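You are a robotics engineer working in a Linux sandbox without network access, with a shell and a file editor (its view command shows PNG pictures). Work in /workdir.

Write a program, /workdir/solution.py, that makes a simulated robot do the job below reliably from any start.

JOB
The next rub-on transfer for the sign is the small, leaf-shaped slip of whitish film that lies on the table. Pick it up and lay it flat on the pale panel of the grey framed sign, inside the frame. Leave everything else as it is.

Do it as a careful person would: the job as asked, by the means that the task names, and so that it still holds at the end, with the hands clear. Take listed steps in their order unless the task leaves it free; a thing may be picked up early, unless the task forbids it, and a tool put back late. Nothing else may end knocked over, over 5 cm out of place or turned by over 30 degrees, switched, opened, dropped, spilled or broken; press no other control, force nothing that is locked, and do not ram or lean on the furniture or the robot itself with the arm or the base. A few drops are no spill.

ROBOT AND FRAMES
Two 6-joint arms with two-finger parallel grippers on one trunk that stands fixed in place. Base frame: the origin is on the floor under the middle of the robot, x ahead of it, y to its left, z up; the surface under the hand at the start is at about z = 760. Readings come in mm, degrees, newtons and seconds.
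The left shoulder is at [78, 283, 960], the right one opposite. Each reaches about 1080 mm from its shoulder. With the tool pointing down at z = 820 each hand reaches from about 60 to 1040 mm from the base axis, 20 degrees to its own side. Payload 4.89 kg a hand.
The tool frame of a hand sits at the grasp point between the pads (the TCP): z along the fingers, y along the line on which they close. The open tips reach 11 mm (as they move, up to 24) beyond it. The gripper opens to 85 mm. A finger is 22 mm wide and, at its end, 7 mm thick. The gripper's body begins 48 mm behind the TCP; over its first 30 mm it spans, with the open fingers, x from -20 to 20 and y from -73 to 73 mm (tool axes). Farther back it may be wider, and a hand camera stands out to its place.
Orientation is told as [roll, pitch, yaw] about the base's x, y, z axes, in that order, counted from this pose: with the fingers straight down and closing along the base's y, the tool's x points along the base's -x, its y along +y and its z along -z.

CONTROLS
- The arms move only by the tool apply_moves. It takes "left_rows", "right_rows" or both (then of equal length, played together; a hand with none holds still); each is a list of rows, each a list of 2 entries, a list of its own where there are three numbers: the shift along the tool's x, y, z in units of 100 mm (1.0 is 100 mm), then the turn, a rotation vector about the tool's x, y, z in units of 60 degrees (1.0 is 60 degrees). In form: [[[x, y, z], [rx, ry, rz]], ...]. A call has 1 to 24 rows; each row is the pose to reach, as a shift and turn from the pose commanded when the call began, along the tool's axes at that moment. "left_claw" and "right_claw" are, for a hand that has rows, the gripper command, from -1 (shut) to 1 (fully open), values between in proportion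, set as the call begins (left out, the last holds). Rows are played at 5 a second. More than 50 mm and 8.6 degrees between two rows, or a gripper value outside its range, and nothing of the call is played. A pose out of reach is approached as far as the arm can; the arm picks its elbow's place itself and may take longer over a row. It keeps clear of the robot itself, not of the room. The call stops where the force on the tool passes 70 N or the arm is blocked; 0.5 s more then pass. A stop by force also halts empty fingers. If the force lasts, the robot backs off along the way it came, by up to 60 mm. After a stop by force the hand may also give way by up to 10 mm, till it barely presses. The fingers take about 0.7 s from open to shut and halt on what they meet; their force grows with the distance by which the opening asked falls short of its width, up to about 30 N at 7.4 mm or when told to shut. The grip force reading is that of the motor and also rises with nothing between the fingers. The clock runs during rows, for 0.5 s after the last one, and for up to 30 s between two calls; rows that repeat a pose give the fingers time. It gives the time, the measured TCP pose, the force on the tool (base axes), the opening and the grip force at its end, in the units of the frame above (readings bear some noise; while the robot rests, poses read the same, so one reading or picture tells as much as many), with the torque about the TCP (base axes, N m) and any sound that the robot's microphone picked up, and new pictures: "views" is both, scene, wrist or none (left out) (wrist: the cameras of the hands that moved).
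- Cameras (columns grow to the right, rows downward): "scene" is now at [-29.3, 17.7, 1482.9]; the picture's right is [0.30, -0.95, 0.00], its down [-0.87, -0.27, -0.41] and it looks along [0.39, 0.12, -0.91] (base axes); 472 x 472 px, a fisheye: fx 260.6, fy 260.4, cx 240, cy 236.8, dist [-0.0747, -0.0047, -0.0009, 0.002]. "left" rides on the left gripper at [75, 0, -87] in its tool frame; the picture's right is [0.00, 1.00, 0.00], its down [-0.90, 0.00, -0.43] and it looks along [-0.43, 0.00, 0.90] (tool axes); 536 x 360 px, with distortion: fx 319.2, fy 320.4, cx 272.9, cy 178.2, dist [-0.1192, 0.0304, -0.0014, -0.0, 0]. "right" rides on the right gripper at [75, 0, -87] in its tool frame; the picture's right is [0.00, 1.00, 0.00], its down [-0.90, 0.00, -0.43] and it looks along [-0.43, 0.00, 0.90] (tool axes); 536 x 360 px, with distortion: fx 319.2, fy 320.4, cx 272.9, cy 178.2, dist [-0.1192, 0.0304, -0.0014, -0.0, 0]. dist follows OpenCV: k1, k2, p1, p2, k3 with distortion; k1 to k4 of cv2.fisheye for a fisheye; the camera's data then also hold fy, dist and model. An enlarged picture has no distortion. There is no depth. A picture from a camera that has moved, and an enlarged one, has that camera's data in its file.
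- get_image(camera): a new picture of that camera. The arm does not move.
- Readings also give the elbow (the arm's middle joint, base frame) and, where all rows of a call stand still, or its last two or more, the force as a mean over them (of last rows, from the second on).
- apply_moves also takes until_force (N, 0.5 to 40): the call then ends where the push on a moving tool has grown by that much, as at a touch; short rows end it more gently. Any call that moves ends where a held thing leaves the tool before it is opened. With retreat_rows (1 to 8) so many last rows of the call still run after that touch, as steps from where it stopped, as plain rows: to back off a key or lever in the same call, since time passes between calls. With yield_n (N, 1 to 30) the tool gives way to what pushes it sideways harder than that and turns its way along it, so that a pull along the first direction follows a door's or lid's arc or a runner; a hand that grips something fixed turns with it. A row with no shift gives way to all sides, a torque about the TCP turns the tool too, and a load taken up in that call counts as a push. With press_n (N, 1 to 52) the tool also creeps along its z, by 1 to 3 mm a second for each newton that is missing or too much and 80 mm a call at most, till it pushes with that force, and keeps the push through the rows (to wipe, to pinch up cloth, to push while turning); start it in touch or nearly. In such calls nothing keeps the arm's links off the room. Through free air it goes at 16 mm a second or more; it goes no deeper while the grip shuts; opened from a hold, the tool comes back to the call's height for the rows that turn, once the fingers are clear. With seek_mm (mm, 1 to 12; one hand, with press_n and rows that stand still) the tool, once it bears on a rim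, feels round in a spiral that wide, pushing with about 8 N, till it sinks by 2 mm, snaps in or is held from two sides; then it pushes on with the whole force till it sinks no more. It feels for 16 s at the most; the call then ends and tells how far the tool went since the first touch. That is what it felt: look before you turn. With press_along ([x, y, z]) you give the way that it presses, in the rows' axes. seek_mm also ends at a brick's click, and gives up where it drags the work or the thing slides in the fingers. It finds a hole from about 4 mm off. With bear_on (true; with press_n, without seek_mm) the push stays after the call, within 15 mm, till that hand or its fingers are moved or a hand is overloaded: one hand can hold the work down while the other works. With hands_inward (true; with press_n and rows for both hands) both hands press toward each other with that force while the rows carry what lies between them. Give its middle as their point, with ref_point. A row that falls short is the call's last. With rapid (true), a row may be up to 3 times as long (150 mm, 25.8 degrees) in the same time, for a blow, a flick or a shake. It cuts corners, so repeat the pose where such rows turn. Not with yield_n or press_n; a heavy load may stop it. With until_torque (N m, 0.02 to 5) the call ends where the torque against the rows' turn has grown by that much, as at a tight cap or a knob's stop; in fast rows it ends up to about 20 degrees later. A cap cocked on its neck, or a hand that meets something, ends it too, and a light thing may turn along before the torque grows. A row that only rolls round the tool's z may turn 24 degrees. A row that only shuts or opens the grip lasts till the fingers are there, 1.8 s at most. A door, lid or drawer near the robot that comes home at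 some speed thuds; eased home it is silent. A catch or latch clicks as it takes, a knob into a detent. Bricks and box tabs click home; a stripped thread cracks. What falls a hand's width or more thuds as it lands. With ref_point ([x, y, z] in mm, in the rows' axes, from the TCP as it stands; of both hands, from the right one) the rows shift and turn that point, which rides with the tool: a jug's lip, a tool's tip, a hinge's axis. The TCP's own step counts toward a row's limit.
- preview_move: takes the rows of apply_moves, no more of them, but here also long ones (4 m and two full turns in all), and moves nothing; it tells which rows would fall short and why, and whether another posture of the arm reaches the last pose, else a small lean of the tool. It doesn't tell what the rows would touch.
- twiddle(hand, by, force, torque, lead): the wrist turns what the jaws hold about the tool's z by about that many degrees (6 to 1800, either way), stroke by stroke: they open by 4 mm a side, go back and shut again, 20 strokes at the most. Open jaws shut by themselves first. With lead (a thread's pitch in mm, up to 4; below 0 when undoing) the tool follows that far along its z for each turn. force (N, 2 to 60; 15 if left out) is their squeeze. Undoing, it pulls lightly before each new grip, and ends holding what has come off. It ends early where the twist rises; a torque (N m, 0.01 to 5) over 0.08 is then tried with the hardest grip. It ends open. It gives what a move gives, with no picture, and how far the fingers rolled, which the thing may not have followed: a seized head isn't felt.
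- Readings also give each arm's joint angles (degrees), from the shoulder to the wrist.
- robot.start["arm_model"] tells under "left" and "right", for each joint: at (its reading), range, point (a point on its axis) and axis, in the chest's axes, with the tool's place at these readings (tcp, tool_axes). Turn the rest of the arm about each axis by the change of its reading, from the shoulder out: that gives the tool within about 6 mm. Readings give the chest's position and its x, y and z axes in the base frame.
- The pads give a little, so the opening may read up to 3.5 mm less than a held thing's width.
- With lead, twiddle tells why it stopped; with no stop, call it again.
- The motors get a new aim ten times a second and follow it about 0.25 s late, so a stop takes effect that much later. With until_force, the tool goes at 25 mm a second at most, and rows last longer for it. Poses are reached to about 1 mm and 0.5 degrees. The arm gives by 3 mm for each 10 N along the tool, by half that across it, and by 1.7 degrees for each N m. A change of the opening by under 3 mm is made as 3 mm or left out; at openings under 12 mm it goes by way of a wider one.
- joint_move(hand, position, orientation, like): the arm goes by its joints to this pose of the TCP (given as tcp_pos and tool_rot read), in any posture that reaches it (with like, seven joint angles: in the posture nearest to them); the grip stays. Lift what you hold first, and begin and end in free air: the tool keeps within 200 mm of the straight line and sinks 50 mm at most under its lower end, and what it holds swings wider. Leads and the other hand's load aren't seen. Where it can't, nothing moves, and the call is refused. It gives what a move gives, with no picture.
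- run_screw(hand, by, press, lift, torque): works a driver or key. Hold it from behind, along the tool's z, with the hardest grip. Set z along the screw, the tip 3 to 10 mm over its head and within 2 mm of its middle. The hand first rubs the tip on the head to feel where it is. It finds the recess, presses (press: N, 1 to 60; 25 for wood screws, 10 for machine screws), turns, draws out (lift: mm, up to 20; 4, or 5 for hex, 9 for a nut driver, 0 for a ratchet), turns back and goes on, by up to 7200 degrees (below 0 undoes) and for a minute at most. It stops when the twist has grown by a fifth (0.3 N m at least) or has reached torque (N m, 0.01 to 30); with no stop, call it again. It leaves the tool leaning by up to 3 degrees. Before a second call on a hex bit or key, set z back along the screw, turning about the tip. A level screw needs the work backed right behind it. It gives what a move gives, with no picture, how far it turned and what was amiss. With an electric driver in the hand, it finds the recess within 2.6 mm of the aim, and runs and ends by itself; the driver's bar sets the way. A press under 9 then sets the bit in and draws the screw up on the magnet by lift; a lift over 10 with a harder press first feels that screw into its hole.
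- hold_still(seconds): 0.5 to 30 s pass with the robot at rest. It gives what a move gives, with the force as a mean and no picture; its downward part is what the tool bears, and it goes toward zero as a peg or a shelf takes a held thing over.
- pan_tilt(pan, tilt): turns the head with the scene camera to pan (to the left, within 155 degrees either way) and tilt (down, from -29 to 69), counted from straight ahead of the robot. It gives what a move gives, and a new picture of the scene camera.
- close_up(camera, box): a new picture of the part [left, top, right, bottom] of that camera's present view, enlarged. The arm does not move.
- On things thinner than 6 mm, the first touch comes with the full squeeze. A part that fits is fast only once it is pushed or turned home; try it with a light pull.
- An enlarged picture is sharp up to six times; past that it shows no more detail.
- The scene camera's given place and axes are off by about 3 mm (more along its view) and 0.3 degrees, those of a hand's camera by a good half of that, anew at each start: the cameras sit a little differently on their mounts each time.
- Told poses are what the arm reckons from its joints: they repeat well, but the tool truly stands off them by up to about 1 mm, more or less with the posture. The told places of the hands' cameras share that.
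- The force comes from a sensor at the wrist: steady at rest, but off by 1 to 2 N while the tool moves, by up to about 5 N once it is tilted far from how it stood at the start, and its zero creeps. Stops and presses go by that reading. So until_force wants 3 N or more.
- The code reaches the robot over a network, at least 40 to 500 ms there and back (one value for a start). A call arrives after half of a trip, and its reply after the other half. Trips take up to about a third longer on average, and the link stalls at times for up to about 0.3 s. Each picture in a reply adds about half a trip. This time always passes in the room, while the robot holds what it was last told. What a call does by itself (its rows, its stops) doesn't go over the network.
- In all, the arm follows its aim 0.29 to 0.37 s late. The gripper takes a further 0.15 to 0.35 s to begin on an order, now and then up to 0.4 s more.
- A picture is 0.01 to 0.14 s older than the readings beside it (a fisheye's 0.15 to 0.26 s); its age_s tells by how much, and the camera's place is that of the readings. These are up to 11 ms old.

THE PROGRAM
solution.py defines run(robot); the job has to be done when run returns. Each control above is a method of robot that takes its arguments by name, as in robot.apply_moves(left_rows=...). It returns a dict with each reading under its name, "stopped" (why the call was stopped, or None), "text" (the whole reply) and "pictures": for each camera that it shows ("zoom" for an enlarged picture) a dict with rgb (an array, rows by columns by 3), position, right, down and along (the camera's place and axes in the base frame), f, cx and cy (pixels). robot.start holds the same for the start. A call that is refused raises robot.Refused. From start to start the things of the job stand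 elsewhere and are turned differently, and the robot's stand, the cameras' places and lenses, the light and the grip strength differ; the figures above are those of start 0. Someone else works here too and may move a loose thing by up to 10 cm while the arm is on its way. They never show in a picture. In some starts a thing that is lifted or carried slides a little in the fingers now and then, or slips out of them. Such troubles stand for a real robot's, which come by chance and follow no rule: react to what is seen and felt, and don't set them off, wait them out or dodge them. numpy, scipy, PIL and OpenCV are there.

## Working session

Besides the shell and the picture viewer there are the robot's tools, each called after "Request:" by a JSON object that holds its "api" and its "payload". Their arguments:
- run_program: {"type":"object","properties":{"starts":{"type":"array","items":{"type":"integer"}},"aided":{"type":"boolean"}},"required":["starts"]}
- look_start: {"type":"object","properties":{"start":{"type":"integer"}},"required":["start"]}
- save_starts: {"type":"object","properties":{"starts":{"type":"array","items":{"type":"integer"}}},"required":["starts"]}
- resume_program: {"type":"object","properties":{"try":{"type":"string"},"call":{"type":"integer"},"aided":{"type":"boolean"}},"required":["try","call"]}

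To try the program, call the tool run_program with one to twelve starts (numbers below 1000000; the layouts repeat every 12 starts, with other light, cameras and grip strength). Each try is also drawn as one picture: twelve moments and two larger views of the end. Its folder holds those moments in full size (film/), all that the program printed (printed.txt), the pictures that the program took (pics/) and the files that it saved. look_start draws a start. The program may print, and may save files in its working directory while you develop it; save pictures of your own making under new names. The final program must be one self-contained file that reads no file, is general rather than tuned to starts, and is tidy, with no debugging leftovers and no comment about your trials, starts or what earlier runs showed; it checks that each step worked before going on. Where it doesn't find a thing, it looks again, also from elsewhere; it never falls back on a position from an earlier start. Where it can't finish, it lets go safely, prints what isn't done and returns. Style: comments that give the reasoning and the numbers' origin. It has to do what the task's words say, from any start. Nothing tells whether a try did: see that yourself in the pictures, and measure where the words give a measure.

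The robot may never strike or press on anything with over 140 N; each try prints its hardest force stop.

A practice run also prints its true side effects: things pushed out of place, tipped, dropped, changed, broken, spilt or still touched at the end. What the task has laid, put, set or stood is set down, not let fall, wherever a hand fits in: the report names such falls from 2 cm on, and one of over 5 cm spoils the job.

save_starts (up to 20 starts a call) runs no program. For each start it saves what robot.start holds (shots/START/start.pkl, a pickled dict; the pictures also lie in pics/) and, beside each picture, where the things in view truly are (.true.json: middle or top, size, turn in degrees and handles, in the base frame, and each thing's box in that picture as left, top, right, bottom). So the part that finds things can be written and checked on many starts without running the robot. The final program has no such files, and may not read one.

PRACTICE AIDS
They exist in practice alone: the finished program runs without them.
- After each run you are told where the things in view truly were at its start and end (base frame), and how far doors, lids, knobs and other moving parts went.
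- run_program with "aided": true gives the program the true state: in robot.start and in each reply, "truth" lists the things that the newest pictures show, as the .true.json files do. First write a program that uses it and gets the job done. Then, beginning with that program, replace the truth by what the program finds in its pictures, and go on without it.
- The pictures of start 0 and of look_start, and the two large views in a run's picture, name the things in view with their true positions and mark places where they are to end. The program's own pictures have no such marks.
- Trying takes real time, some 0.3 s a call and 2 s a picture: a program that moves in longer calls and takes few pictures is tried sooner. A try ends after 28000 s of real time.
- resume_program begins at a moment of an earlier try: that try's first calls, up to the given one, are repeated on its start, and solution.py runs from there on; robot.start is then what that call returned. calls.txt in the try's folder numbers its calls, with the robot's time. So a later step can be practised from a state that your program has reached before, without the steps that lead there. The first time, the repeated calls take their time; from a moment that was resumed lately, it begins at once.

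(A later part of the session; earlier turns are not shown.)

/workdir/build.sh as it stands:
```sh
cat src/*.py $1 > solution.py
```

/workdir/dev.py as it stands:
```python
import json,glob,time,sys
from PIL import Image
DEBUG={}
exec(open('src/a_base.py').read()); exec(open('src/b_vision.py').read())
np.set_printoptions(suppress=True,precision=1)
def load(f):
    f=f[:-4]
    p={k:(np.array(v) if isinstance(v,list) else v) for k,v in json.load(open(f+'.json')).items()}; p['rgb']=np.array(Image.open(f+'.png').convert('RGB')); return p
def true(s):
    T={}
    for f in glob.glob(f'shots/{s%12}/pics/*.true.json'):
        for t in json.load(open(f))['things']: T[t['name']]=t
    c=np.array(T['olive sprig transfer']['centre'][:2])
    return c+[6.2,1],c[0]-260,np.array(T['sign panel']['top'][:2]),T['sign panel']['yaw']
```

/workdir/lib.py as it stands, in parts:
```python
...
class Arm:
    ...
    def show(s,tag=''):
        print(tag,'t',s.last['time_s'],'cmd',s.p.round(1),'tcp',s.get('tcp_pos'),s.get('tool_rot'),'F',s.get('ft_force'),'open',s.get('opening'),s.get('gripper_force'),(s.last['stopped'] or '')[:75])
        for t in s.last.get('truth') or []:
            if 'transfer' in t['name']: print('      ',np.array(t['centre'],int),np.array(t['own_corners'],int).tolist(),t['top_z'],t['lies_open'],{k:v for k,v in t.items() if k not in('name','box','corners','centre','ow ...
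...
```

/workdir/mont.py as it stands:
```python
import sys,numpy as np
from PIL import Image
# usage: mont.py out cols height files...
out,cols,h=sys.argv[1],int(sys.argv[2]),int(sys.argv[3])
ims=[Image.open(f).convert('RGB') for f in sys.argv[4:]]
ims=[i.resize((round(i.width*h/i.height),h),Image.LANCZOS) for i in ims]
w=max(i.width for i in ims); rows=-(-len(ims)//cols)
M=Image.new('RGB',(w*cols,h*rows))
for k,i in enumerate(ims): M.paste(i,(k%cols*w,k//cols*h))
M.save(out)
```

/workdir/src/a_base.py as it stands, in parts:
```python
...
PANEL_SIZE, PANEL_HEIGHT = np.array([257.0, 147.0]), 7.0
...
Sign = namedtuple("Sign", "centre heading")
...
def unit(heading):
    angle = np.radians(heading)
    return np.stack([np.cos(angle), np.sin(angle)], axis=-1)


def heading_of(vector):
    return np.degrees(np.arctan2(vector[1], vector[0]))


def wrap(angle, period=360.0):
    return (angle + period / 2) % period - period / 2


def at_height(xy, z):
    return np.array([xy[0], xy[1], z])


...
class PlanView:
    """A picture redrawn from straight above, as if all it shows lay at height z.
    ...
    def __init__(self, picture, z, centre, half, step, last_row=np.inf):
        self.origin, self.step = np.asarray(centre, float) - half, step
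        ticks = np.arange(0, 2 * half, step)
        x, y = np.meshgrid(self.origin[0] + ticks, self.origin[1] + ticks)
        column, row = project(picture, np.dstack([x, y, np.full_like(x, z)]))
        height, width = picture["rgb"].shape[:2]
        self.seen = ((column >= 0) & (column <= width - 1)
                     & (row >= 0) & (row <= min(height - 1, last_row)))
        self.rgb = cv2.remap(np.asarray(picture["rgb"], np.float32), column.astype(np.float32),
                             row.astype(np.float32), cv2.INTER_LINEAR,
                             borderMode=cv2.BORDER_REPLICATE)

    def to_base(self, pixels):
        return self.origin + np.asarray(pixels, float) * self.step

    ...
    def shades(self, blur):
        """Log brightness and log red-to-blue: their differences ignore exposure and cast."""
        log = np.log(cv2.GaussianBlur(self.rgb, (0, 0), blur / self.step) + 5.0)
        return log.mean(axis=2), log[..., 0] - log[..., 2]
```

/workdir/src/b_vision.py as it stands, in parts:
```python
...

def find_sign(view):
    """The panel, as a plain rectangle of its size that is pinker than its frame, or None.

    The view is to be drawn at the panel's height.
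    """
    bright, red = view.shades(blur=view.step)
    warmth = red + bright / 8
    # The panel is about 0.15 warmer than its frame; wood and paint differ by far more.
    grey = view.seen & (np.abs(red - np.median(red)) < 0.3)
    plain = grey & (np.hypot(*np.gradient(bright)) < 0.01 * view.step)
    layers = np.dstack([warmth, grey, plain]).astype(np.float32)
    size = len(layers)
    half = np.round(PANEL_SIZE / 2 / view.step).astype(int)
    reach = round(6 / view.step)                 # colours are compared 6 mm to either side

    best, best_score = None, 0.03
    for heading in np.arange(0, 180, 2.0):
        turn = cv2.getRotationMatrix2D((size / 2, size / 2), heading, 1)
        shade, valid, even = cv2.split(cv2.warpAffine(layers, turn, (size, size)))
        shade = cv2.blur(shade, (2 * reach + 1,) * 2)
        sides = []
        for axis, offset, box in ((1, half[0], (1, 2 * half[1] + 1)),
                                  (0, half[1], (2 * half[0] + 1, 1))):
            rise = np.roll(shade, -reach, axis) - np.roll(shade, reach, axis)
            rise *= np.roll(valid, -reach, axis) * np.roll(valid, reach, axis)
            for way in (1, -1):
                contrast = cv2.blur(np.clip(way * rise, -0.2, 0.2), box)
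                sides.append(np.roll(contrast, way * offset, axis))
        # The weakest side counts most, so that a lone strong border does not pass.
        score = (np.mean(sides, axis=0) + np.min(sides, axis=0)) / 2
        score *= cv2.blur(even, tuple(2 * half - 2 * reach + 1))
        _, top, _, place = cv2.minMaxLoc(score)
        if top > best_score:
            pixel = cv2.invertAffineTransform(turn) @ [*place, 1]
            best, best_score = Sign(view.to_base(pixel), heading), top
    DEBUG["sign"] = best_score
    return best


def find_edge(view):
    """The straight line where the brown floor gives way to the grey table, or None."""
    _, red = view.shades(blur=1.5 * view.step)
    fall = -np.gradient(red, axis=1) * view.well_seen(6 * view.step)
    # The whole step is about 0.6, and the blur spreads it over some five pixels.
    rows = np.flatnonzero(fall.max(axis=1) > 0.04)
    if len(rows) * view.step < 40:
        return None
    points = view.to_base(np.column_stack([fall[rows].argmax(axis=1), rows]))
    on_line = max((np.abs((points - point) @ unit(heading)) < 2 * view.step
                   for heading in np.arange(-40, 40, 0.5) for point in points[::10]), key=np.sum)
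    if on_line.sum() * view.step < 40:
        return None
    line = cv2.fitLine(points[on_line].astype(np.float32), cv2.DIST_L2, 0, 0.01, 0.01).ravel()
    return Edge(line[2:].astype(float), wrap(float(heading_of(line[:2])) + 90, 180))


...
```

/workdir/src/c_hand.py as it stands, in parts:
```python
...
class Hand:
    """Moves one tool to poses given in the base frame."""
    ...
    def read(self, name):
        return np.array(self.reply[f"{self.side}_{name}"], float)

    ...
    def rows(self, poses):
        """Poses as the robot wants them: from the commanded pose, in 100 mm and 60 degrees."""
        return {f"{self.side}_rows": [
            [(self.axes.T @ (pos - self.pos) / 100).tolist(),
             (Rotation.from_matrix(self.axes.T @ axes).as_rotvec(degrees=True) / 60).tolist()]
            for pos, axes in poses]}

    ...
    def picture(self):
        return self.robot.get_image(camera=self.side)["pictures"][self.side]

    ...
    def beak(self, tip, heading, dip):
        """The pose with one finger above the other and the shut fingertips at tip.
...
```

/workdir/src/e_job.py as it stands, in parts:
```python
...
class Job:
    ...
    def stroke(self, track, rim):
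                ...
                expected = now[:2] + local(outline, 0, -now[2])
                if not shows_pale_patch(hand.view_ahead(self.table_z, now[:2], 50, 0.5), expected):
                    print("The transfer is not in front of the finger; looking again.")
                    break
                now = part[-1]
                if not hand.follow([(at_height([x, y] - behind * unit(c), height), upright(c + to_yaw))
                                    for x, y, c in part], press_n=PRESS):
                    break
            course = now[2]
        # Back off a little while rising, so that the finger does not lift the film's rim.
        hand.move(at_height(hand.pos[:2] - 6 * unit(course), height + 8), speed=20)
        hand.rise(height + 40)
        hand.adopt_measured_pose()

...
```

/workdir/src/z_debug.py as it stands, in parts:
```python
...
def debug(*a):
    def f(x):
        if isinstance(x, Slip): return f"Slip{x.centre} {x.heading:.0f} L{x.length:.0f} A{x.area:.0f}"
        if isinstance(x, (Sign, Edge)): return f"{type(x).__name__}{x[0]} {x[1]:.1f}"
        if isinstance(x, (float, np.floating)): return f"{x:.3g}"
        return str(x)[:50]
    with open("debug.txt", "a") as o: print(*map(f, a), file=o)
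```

View /workdir/pics/m.png

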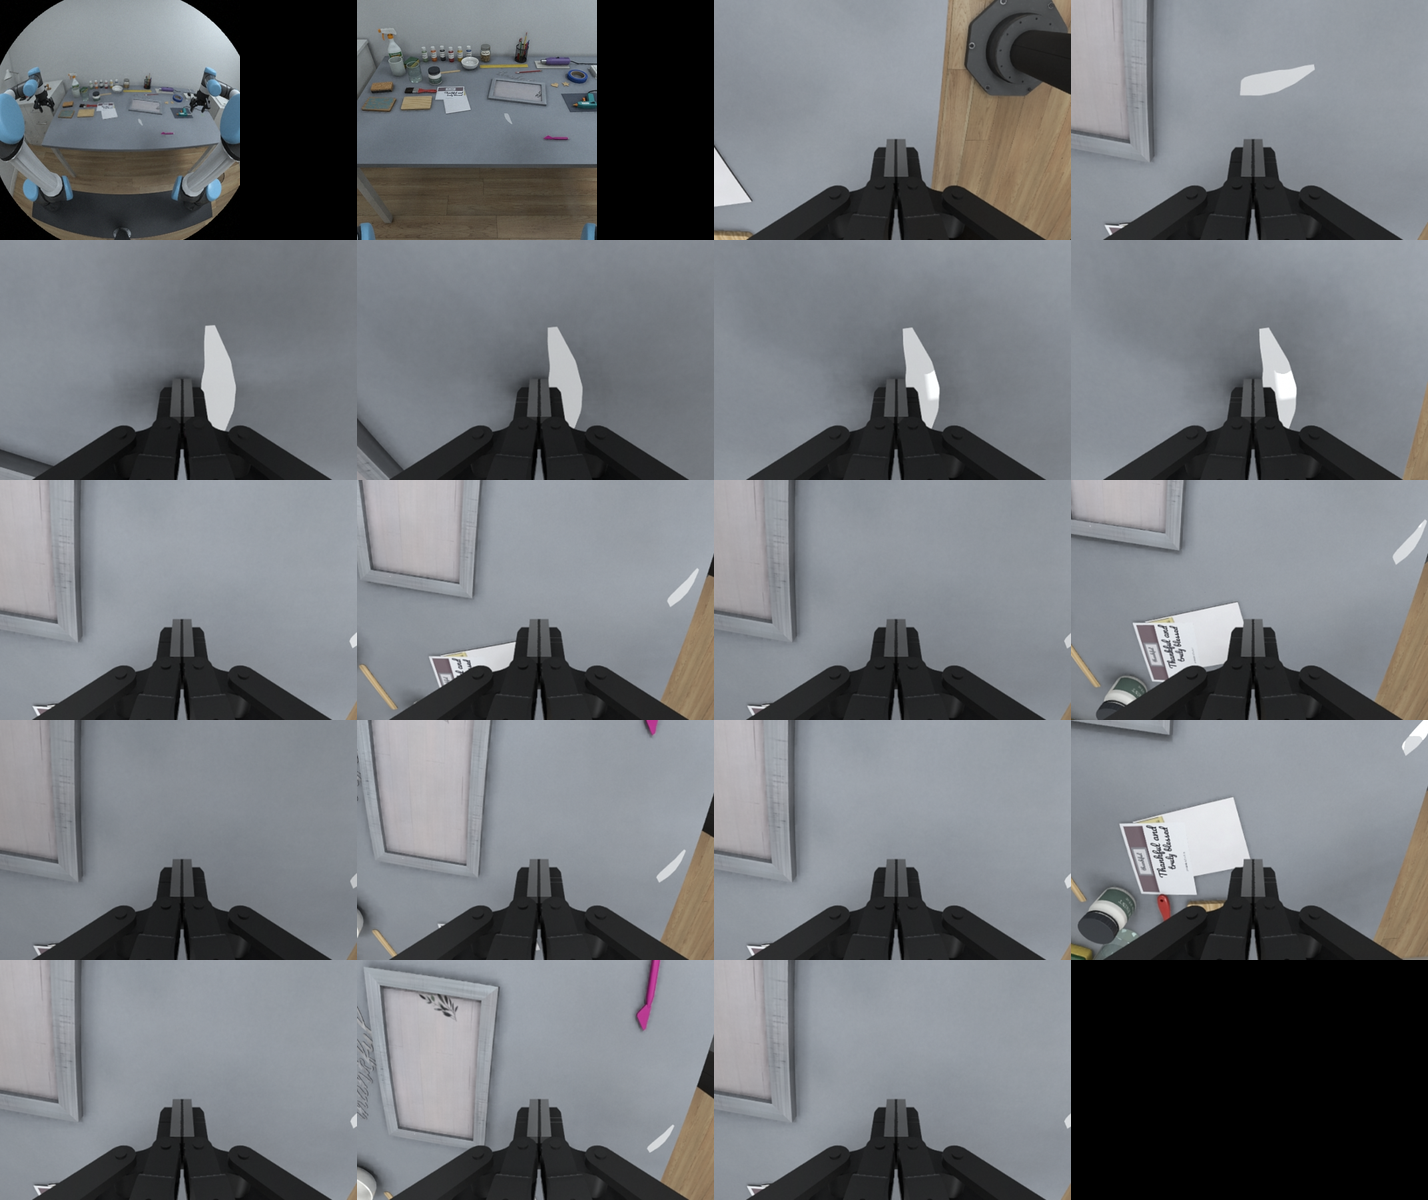

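```bash
cd /workdir && python - <<'E'
p='src/e_job.py'; s=open(p).read()
s=s.replace("""            course = now[2]
""","""            self.slip, course = slip._replace(centre=now[:2]), now[2]
""")
open(p,'w').write(s)
E
bash build.sh; cat > show.sh <<'E'
# show.sh rundir [cols] [h]
d=$1; cat $d/debug.txt | cut -c1-170; python3 mont.py pics/m.png ${2:-4} ${3:-240} $(ls $d/pics/*.png | grep -v 000_)
E
```

```text
(no output)
```

Request:
{"api": "run_program", "payload": {"starts": [8]}}

```text
start 8: the program ran to its end; ended at 117 s after 56 calls; force stops 0; side effects: none; picture: runs/019_start8/film.png
truly, at the start (base frame, mm): olive sprig transfer middle [750.0, -150.0, 760.0], its own corners [[750.0, -137.0, 760.0], [714.0, -166.0, 760.0], [783.0, -152.0, 760.0], [788.0, -133.0, 760.0]], 100% lying open; sign panel top [964.0, -223.0, 767.0], turned -100.0 degrees; burnisher middle [625.0, -353.0, 765.0], turned -90.0 degrees; bare wood plaque middle [860.0, 320.0, 766.0], turned -87.0 degrees; white backing board middle [883.0, 118.0, 761.0], turned -77.0 degrees; framed sign middle [964.0, -223.0, 767.0], turned -100.0 degrees; glue gun switch middle [835.0, -590.0, 792.0], slid to 0.0 (shut 0.0, open 8.0); glue gun trigger middle [870.0, -558.0, 775.0], slid to -0.0 (shut 0.0, open 12.0); hot glue gun middle [870.0, -555.0, 775.0], turned -90.0 degrees; silicone glue mat middle [875.0, -570.0, 761.0], turned -88.0 degrees; printout middle [951.0, 154.0, 763.0], its own corners [[891.0, 229.0, 763.0], [894.0, 77.0, 763.0], [1010.0, 79.0, 763.0], [1007.0, 231.0, 761.0]], 100% lying open; loaded glue stick middle [835.0, -623.0, 776.0], slid to 0.0 (shut 0.0, open 50.0)
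truly, at the end (base frame, mm): olive sprig transfer middle [966.0, -206.0, 767.0], its own corners [[966.0, -192.0, 767.0], [931.0, -220.0, 767.0], [999.0, -209.0, 767.0], [1005.0, -190.0, 767.0]], 100% lying open; sign panel top [964.0, -223.0, 767.0], turned -100.0 degrees; framed sign middle [964.0, -223.0, 767.0], turned -100.0 degrees; white backing board middle [883.0, 118.0, 761.0], turned -77.0 degrees; metal word middle [1108.0, -229.0, 761.0], turned -114.0 degrees; printout middle [951.0, 154.0, 763.0], its own corners [[891.0, 229.0, 763.0], [894.0, 77.0, 763.0], [1010.0, 79.0, 763.0], [1007.0, 231.0, 761.0]], 100% lying open; wooden heart middle [1022.0, -451.0, 762.0], turned -70.0 degrees; burnisher middle [625.0, -353.0, 765.0], turned -90.0 degrees; lid middle [1060.0, 250.0, 839.0], turned -100.0 degrees; pencil middle [1165.0, -320.0, 764.0], turned -82.0 degrees; wooden star middle [1037.0, -516.0, 762.0], turned -98.0 degrees; chalk paint pot middle [1060.0, 250.0, 801.0], turned -100.0 degrees; hot glue gun middle [870.0, -555.0, 775.0], turned -90.0 degrees; silicone glue mat middle [875.0, -570.0, 761.0], turned -88.0 degrees; bare wood plaque middle [860.0, 320.0, 766.0], turned -87.0 degrees; paint brush middle [965.0, 320.0, 767.0], turned 88.0 degrees
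truly, parts that move: glue gun switch slides from 0 (shut) to 8 (open) mm: 0 at the start, 0 to 0 on the way, 0 at the end; glue gun trigger slides from 0 (shut) to 12 (open) mm: -0 at the start, -0 to -0 on the way, -0 at the end; loaded glue stick slides from 0 (shut) to 50 (open) mm: 0 at the start, 0 to 0 on the way, 0 at the end
```

```bash
cd /workdir && bash show.sh runs/019_start8
```

```text
survey Slip[ 754.4 -148.9] 16 L78 A1367 Sign[ 966.8 -223.5] 80.0 Edge[472.9  -1.5] -0.0 40753
edge Edge[490.3 -50. ] -0.0
slip Slip[ 754.3 -146.7] 16 L79 A1344 Edge[490.3 -50. ] -0.0 37.5 bite -240
stroke [ 754.3 -146.7  100.8] [528.7 -63.6 142.7] 85 10.1
touch [ 758.7 -170.   784.2] stopped in row 15 (right hand): the force on the t
slip Slip[531.4 -63.6] 60 L79 A1330 Edge[490.6 -72.1] 0.1 34.9 bite -67.9
stroke [531.4 -63.6 143.5] [504.9 -24.7 105.4] 17 9.8
touch [549.6 -78.  783.9] stopped in row 15 (right hand): the force on the t
slip Slip[504.9 -25.7] 22 L79 A1331 Edge[490.2 -32.6] -0.2 30.5 bite 17.5
sign Sign[ 963.8 -223. ] 80.0 0.0401
pinch 38 True 1.3 [1.1 0.  0.9] 61.1
sign Sign[ 966.4 -208.2] 80.0 0.0374
sign Sign[ 967.5 -202.3] 80.0 0.0346
down 1.3 [ 0.9 -0.7  0.5]
end None [ 867.1 -226.4  899.2]
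sign Sign[ 963.8 -223. ] 80.0 0.0407
laid Slip[ 971.3 -204.4] 14 L79 A1310 8.3 37.9
laid Slip[ 972.8 -204.5] 14 L79 A1325 19.4 36.3
```

View /workdir/pics/m.png

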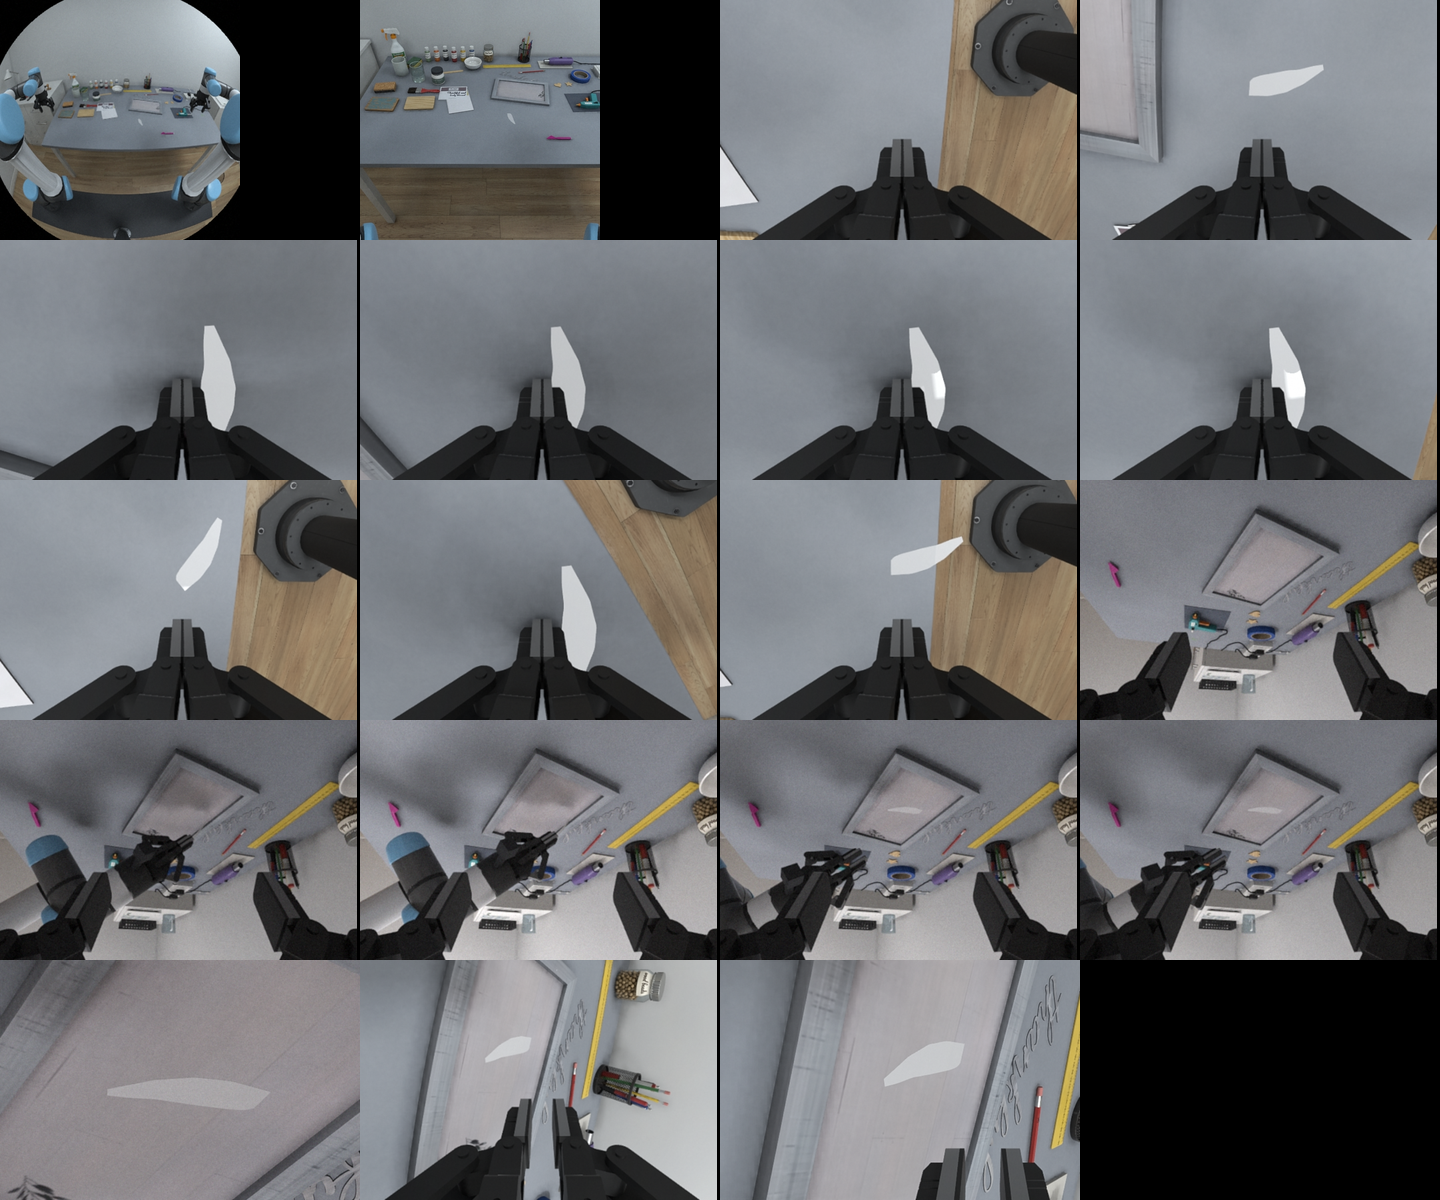

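View /workdir/runs/019_start8/film.png

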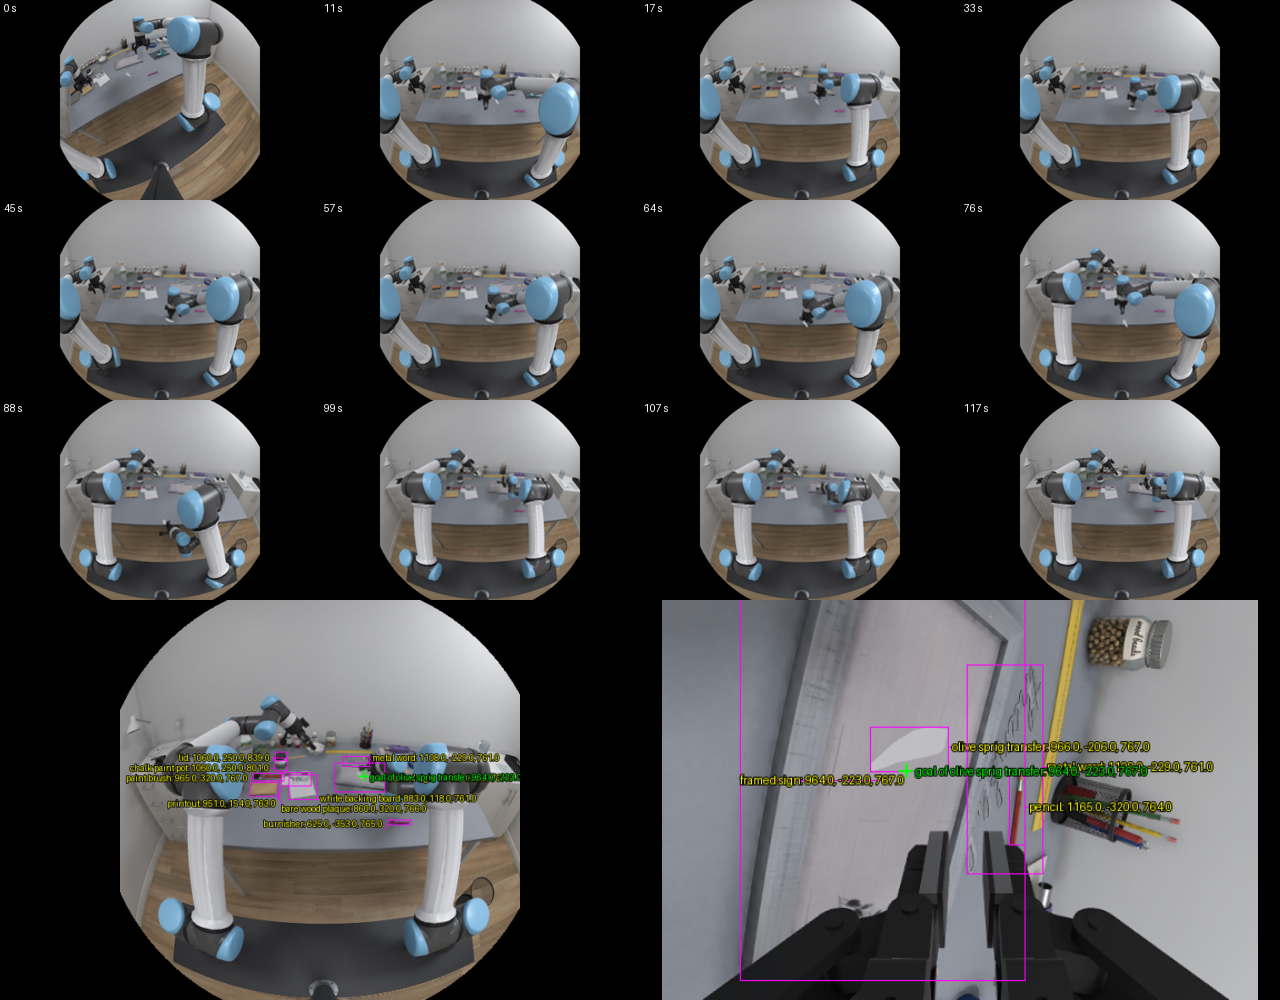

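```bash
cd /workdir && cat > t2.py <<'E'
from dev import *
ims=[]
def add(f,c,half,step):
    v=PlanView(load(f),767,c,half,step)
    b,r=v.shades(3)
    x=np.clip((r-np.median(r[v.seen]))/0.5+0.35,0,1)*255
    x=cv2.applyColorMap(x.astype(np.uint8),cv2.COLORMAP_TURBO)[...,::-1]*v.seen[...,None]
    ims.append(cv2.resize(x.astype(np.uint8),(280,280)))
for d in sorted(glob.glob('runs/016_*')):
    s=int(d.split('start')[1]); c,e,g,yaw=true(s)
    add(d+'/pics/004_zoom.png',g,300,2)
    add(d+'/pics/008_left.png',g,300,2)
for f in sorted(glob.glob('runs/019_start8/pics/*left.png'))[1:4]:
    add(f,true(8)[2],300,2)
Image.fromarray(np.vstack([np.hstack(ims[i:i+5]) for i in (0,5,10)])).save('pics/m.png')
E
python t2.py
```

```text
(no output)
```

View /workdir/pics/m.png

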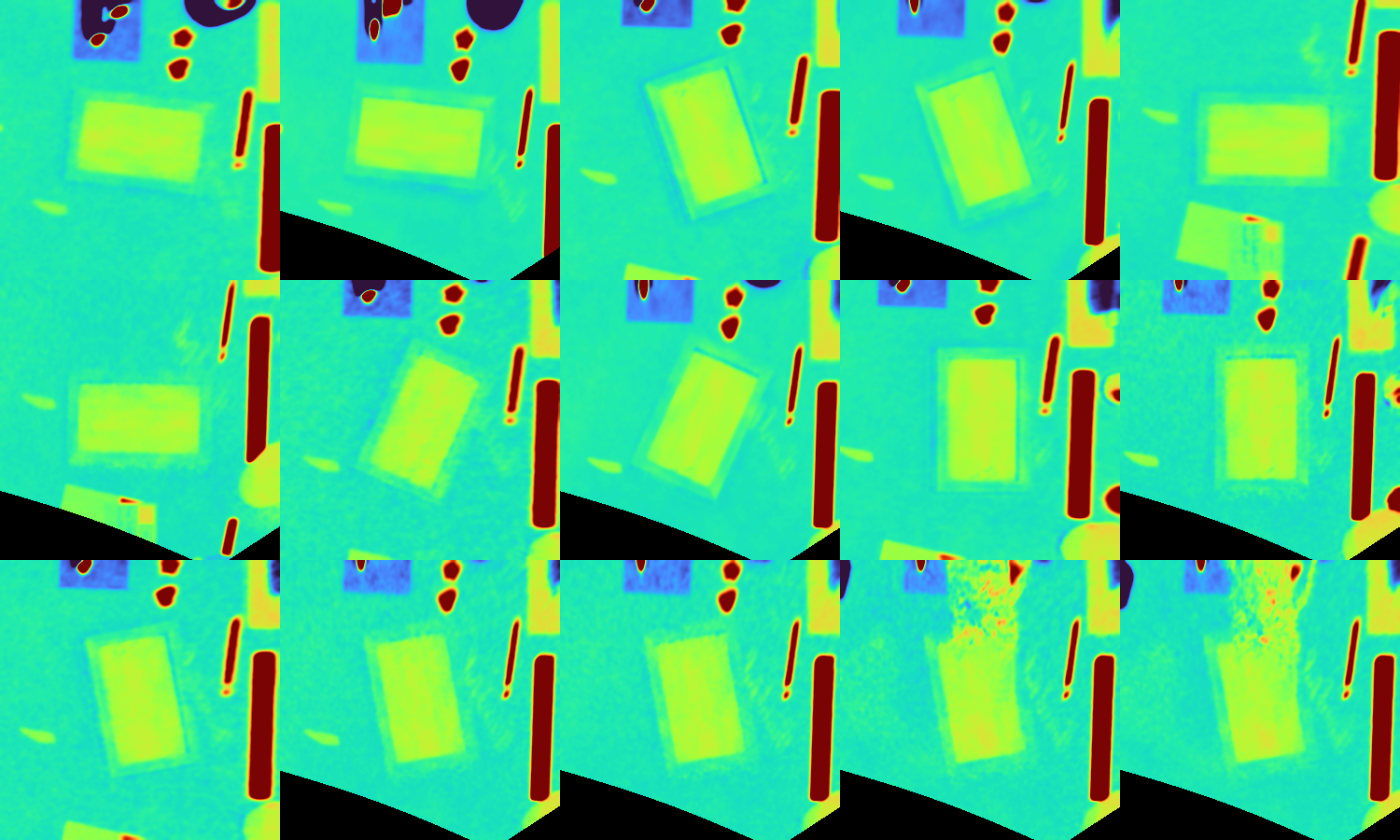

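```bash
cd /workdir && python - <<'E'
p='src/b_vision.py'; s=open(p).read()
a=s.index('def find_sign'); b=s.index('def find_edge')
s=s[:a]+'''def find_sign(view):
    """The panel, as a rectangle of its size that is pinker than its frame, or None.

    The view is to be drawn at the height of the frame's top.
    """
    bright, red = view.shades(blur=1.5 * view.step)
    if not view.seen.any():
        return None
    # The black gripper is as neutral in colour as the panel, but far darker than a shadow.
    lit = view.seen & (bright > np.median(bright[view.seen]) - 0.7)
    best, best_misfit = None, np.inf
    # The frame is up to 0.04 redder than the table, which fills most of the view; the panel 0.1.
    for level in np.percentile(red[lit], 25) + np.arange(0.02, 0.15, 0.005):
        mask = cv2.morphologyEx((lit & (red > level) & (red < level + 0.2)).astype(np.uint8),
                                cv2.MORPH_OPEN, cv2.getStructuringElement(cv2.MORPH_ELLIPSE, (9, 9)))
        for contour in cv2.findContours(mask, cv2.RETR_LIST, cv2.CHAIN_APPROX_SIMPLE)[0]:
            corners = view.to_base(cv2.boxPoints(cv2.minAreaRect(contour)))
            short, long = sorted(np.diff(corners[:3], axis=0), key=np.linalg.norm)
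            length, width = np.linalg.norm([long, short], axis=1) / PANEL_SIZE
            if not (0.75 < length < 1.06 and 0.8 < width < 1.1):
                continue
            area = -cv2.contourArea(contour, oriented=True) * view.step ** 2 / PANEL_SIZE.prod()
            misfit = abs(length - 1) + abs(width - 1) + 2 * (1 - area / (length * width))
            if misfit < min(best_misfit, 0.6):
                # A hand over the sign hides its far end, so the near end is gone by.
                heading = heading_of(long)
                away = np.cos(np.radians(heading - heading_of(corners[0] - view.camera)))
                hidden = (1 - length) * PANEL_SIZE[0] * away * unit(heading)
                best, best_misfit = Sign(corners.mean(axis=0) + hidden / 2, heading), misfit
                DEBUG["dims"] = np.array([length, width, area / (length * width)]) * 100
    DEBUG["sign"] = best_misfit
    return best


'''+s[b:]
s=s.replace("""        ticks = np.arange(0, 2 * half, step)
""","""        self.camera = np.asarray(picture["position"])[:2]
        ticks = np.arange(0, 2 * half, step)
""")
open(p,'w').write(s)
E
cat > t3.py <<'E'
from dev import *
def G(f,s,c=None,half=330):
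    _,_,g,yaw=true(s); t=time.time()
    r=find_sign(PlanView(load(f),774,g if c is None else c,half,2))
    print(s,f[-16:],r and f"{r.centre-g} {wrap(r.heading-yaw,180):.0f} q{DEBUG['sign']:.2f} {DEBUG['dims']} t{time.time()-t:.1f}")
for d in sorted(glob.glob('runs/016_*')):
    s=int(d.split('start')[1])
    G(d+'/pics/004_zoom.png',s,[850,0],560); G(d+'/pics/003_scene.png',s,[850,0],560); G(d+'/pics/008_left.png',s)
for f in sorted(glob.glob('runs/019_start8/pics/*left.png'))[1:]: G(f,8)
E
python t3.py; grep -n "preview" runs/019_start8/calls.txt; sed -n 28,42p runs/019_start8/calls.txt
```

```text
35:35 75.8 s preview_move
36:36 76.1 s preview_move
37:37 76.4 s preview_move
28 65.2 s apply_moves
29 66.3 s apply_moves
30 67.4 s apply_moves
31 70.3 s apply_moves
32 70.7 s get_image
33 74.8 s apply_moves
34 75.2 s get_image
35 75.8 s preview_move
36 76.1 s preview_move
37 76.4 s preview_move
38 81.6 s apply_moves
39 82.9 s apply_moves
40 85.7 s apply_moves
41 88.0 s apply_moves
42 91.0 s apply_movesTraceback (most recent call last):
  File "/workdir/t3.py", line 8, in <module>
    G(d+'/pics/004_zoom.png',s,[850,0],560); G(d+'/pics/003_scene.png',s,[850,0],560); G(d+'/pics/008_left.png',s)
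    ~^^^^^^^^^^^^^^^^^^^^^^^^^^^^^^^^^^^^^^
  File "/workdir/t3.py", line 4, in G
    r=find_sign(PlanView(load(f),774,g if c is None else c,half,2))
  File "<string>", line 76, in find_sign
AttributeError: 'PlanView' object has no attribute 'camera'
```

```bash
cd /workdir && python - <<'E'
p='src/a_base.py'; s=open(p).read()
s=s.replace("""        ticks = np.arange(0, 2 * half, step)
""","""        self.camera = np.asarray(picture["position"])[:2]
        ticks = np.arange(0, 2 * half, step)
""")
open(p,'w').write(s)
E
python t3.py
cat > x1.py <<'E'

def run(robot):
    if "arm_model" not in robot.start:
        robot.start["arm_model"]={"left":{"point":[[60,420,0]]},"right":{"point":[[60,-420,0]]}}
    hand=Hand(robot,"right")
    p=np.array([481,-35.]); h=22
    def pose(f,up,dip): return hand.beak(at_height(p+f*unit(h),760+up),h,dip)
    for dip in (18,30,38):
        r=robot.preview_move(**hand.rows([pose(-40,70,dip),pose(-35,2,dip),pose(0,2,dip)]))
        print(dip,list(r.keys())[:12],r["text"][:500])
E
bash build.sh x1.py
```

```text
1 ics/004_zoom.png [-9.7  2.9] -0 q0.15 [ 99.9 101.7  93.5] t0.1
1 cs/003_scene.png [-4.4  4.9] -2 q0.21 [100.3 101.4  90.1] t0.1
1 ics/008_left.png [-6.3  3.6] -0 q0.13 [99.9 97.9 94.8] t0.0
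3 ics/004_zoom.png [12.6 -5.8] 1 q0.15 [100.6 101.1  93.5] t0.1
3 cs/003_scene.png [19.2 -2. ] 1 q0.23 [101.6 102.   90.4] t0.1
3 ics/008_left.png [-5.1  5.3] 0 q0.11 [98.8 99.9 95.3] t0.0
4 ics/004_zoom.png [9.3 0.8] 0 q0.14 [ 98.6 101.6  94.6] t0.1
4 cs/003_scene.png [12.5  4. ] -1 q0.17 [ 98.8 102.   93.1] t0.1
4 ics/008_left.png [-6.5  6.3] 0 q0.14 [98.6 98.8 94.4] t0.0
6 ics/004_zoom.png [-1.2  3.7] -0 q0.15 [101.   99.3  93.5] t0.1
6 cs/003_scene.png [3.9 3.9] -1 q0.25 [100.5 101.8  88.5] t0.1
6 ics/008_left.png [1.9 2.3] 1 q0.14 [96.3 99.8 95. ] t0.0
7 ics/004_zoom.png [-8.   0.1] 0 q0.12 [100.4  99.3  94.7] t0.1
7 cs/003_scene.png [-3.   1.4] 0 q0.14 [101.2 100.7  94.1] t0.1
7 ics/008_left.png [-1.   1.6] 0 q0.12 [96.5 99.3 95.9] t0.0
8 ics/004_zoom.png [-7.4  1.8] -0 q0.16 [100.   98.9  92.5] t0.1
8 cs/003_scene.png [-2.4  4.6] -0 q0.20 [100.9  99.4  90.9] t0.1
8 ics/008_left.png [-5.   2.9] -0 q0.13 [ 98.6 100.2  94.1] t0.0
8 ics/044_left.png [-4.4  4.2] 0 q0.15 [ 98.7 100.9  93.8] t0.0
8 ics/060_left.png [-3.8  2.5] 1 q0.26 [ 97.4 101.7  89. ] t0.0
8 ics/062_left.png [-2.8  2.1] 1 q0.40 [ 95.6 100.9  82.6] t0.0
8 ics/069_left.png [-4.7  2.8] 1 q0.22 [ 98.2 102.2  91. ] t0.0
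8 ics/070_left.png [-5.4  2.6] -0 q0.19 [ 98.1 101.4  91.9] t0.0
```

Request:
{"api": "resume_program", "payload": {"try": "019_start8", "call": 34}}

```text
start 8: the program ran to its end; ended at 77 s after 3 calls; force stops 0; side effects: none; picture: runs/020_start8/film.png
truly, at the start (base frame, mm): olive sprig transfer middle [750.0, -150.0, 760.0], its own corners [[750.0, -137.0, 760.0], [714.0, -166.0, 760.0], [783.0, -152.0, 760.0], [788.0, -133.0, 760.0]], 100% lying open; sign panel top [964.0, -223.0, 767.0], turned -100.0 degrees; burnisher middle [625.0, -353.0, 765.0], turned -90.0 degrees; bare wood plaque middle [860.0, 320.0, 766.0], turned -87.0 degrees; white backing board middle [883.0, 118.0, 761.0], turned -77.0 degrees; framed sign middle [964.0, -223.0, 767.0], turned -100.0 degrees; glue gun switch middle [835.0, -590.0, 792.0], slid to 0.0 (shut 0.0, open 8.0); glue gun trigger middle [870.0, -558.0, 775.0], slid to -0.0 (shut 0.0, open 12.0); hot glue gun middle [870.0, -555.0, 775.0], turned -90.0 degrees; silicone glue mat middle [875.0, -570.0, 761.0], turned -88.0 degrees; printout middle [951.0, 154.0, 763.0], its own corners [[891.0, 229.0, 763.0], [894.0, 77.0, 763.0], [1010.0, 79.0, 763.0], [1007.0, 231.0, 761.0]], 100% lying open; loaded glue stick middle [835.0, -623.0, 776.0], slid to 0.0 (shut 0.0, open 50.0)
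truly, at the end (base frame, mm): olive sprig transfer middle [501.0, -29.0, 760.0], its own corners [[499.0, -16.0, 760.0], [467.0, -49.0, 760.0], [534.0, -28.0, 760.0], [537.0, -9.0, 760.0]], 100% lying open; sign panel top [964.0, -223.0, 767.0], turned -100.0 degrees; white backing board middle [883.0, 118.0, 761.0], turned -77.0 degrees; printout middle [951.0, 154.0, 763.0], its own corners [[891.0, 229.0, 763.0], [894.0, 77.0, 763.0], [1010.0, 79.0, 763.0], [1007.0, 231.0, 761.0]], 100% lying open; lid middle [1060.0, 250.0, 839.0], turned -100.0 degrees; chalk paint pot middle [1060.0, 250.0, 801.0], turned -100.0 degrees; bare wood plaque middle [860.0, 320.0, 766.0], turned -87.0 degrees; burnisher middle [625.0, -353.0, 765.0], turned -90.0 degrees; paint brush middle [965.0, 320.0, 767.0], turned 88.0 degrees; framed sign middle [964.0, -223.0, 767.0], turned -100.0 degrees; small bowl middle [1220.0, 50.0, 783.0], turned -90.0 degrees; brush rinsing jar middle [1080.0, 370.0, 812.0], turned -90.0 degrees
truly, parts that move: glue gun switch slides from 0 (shut) to 8 (open) mm: 0 at the start, 0 to 0 on the way, 0 at the end; glue gun trigger slides from 0 (shut) to 12 (open) mm: -0 at the start, -0 to -0 on the way, -0 at the end; loaded glue stick slides from 0 (shut) to 50 (open) mm: 0 at the start, 0 to 0 on the way, 0 at the end
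18 ['stopped', 'text', 'right hand would fall short', 'pictures'] right hand would fall short: row 1, 2 (row 1: the arm would meet the robot's body; short by 13.0 mm and 17.0 degrees; another posture of the arm reaches the last pose)
30 ['stopped', 'text', 'right hand would fall short', 'pictures'] right hand would fall short: row 2, 3 (row 2: the arm would meet the robot's body; short by 43.0 mm and 0.0 degrees; another posture of the arm reaches the last pose)
38 ['stopped', 'text', 'every row is in reach', 'pictures'] every row is in reach
```

```bash
cd /workdir && cat > x1.py <<'E'

import re
def run(robot):
    if "arm_model" not in robot.start:
        robot.start["arm_model"]={"left":{"point":[[60,420,0]]},"right":{"point":[[60,-420,0]]}}
    hand=Hand(robot,"right")
    for y in (-250,-170,-100,-35,30,100,180):
        line=f"y{y:5d} "
        for h in (5,14,22,32):
            p=np.array([481.,y])
            def pose(f,up,dip): return hand.beak(at_height(p+f*unit(h),760+up),h,dip)
            line+=f"| h{h}: "
            for dip in (18,24,30,38):
                t=robot.preview_move(**hand.rows([pose(-30,60,50),pose(-30,2,dip),pose(0,2,dip),pose(12,40,dip),pose(70,58,38)]))["text"]
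                m=re.search(r"short: row ([\d, ]+)",t)
                line+=(m.group(1).replace(", ","").strip() if m else "ok").ljust(5)
        print(line)
E
bash build.sh x1.py
```

```text
(no output)
```

Request:
{"api": "resume_program", "payload": {"try": "019_start8", "call": 34}}

```text
start 8: the program ran to its end; ended at 114 s after 112 calls; force stops 0; side effects: none; picture: runs/021_start8/film.png
truly, at the start (base frame, mm): olive sprig transfer middle [750.0, -150.0, 760.0], its own corners [[750.0, -137.0, 760.0], [714.0, -166.0, 760.0], [783.0, -152.0, 760.0], [788.0, -133.0, 760.0]], 100% lying open; sign panel top [964.0, -223.0, 767.0], turned -100.0 degrees; burnisher middle [625.0, -353.0, 765.0], turned -90.0 degrees; bare wood plaque middle [860.0, 320.0, 766.0], turned -87.0 degrees; white backing board middle [883.0, 118.0, 761.0], turned -77.0 degrees; framed sign middle [964.0, -223.0, 767.0], turned -100.0 degrees; glue gun switch middle [835.0, -590.0, 792.0], slid to 0.0 (shut 0.0, open 8.0); glue gun trigger middle [870.0, -558.0, 775.0], slid to -0.0 (shut 0.0, open 12.0); hot glue gun middle [870.0, -555.0, 775.0], turned -90.0 degrees; silicone glue mat middle [875.0, -570.0, 761.0], turned -88.0 degrees; printout middle [951.0, 154.0, 763.0], its own corners [[891.0, 229.0, 763.0], [894.0, 77.0, 763.0], [1010.0, 79.0, 763.0], [1007.0, 231.0, 761.0]], 100% lying open; loaded glue stick middle [835.0, -623.0, 776.0], slid to 0.0 (shut 0.0, open 50.0)
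truly, at the end (base frame, mm): olive sprig transfer middle [501.0, -29.0, 760.0], its own corners [[499.0, -16.0, 760.0], [467.0, -49.0, 760.0], [534.0, -28.0, 760.0], [537.0, -9.0, 760.0]], 100% lying open; sign panel top [964.0, -223.0, 767.0], turned -100.0 degrees; white backing board middle [883.0, 118.0, 761.0], turned -77.0 degrees; printout middle [951.0, 154.0, 763.0], its own corners [[891.0, 229.0, 763.0], [894.0, 77.0, 763.0], [1010.0, 79.0, 763.0], [1007.0, 231.0, 761.0]], 100% lying open; lid middle [1060.0, 250.0, 839.0], turned -100.0 degrees; chalk paint pot middle [1060.0, 250.0, 801.0], turned -100.0 degrees; bare wood plaque middle [860.0, 320.0, 766.0], turned -87.0 degrees; burnisher middle [625.0, -353.0, 765.0], turned -90.0 degrees; paint brush middle [965.0, 320.0, 767.0], turned 88.0 degrees; framed sign middle [964.0, -223.0, 767.0], turned -100.0 degrees; small bowl middle [1220.0, 50.0, 783.0], turned -90.0 degrees; brush rinsing jar middle [1080.0, 370.0, 812.0], turned -90.0 degrees
truly, parts that move: glue gun switch slides from 0 (shut) to 8 (open) mm: 0 at the start, 0 to 0 on the way, 0 at the end; glue gun trigger slides from 0 (shut) to 12 (open) mm: -0 at the start, -0 to -0 on the way, -0 at the end; loaded glue stick slides from 0 (shut) to 50 (open) mm: 0 at the start, 0 to 0 on the way, 0 at the end
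y -250 | h5: 2345 234  234  23   | h14: 12345123451234 123  | h22: 12345123451234 123  | h32: 12345123451234 1234 
y -170 | h5: 2345 234  23   2    | h14: 2345 234  23   ok   | h22: 234  23   23   2    | h32: 2345 234  23   2    
y -100 | h5: 2345 234  23   ok   | h14: 2345 234  23   ok   | h22: 234  234  23   ok   | h32: 234  2    2    ok   
y  -35 | h5: 2345 234  23   ok   | h14: 2345 234  23   ok   | h22: 234  23   23   ok   | h32: 2    2    2    ok   
y   30 | h5: 2345 234  23   ok   | h14: 234  234  23   ok   | h22: 234  23   2    ok   | h32: ok   ok   ok   ok   
y  100 | h5: 2345 234  23   ok   | h14: 234  23   23   ok   | h22: 23   2    2    ok   | h32: ok   ok   ok   ok   
y  180 | h5: 234  234  23   ok   | h14: 234  23   2    ok   | h22: 2    2    2    ok   | h32: ok   ok   ok   ok
```

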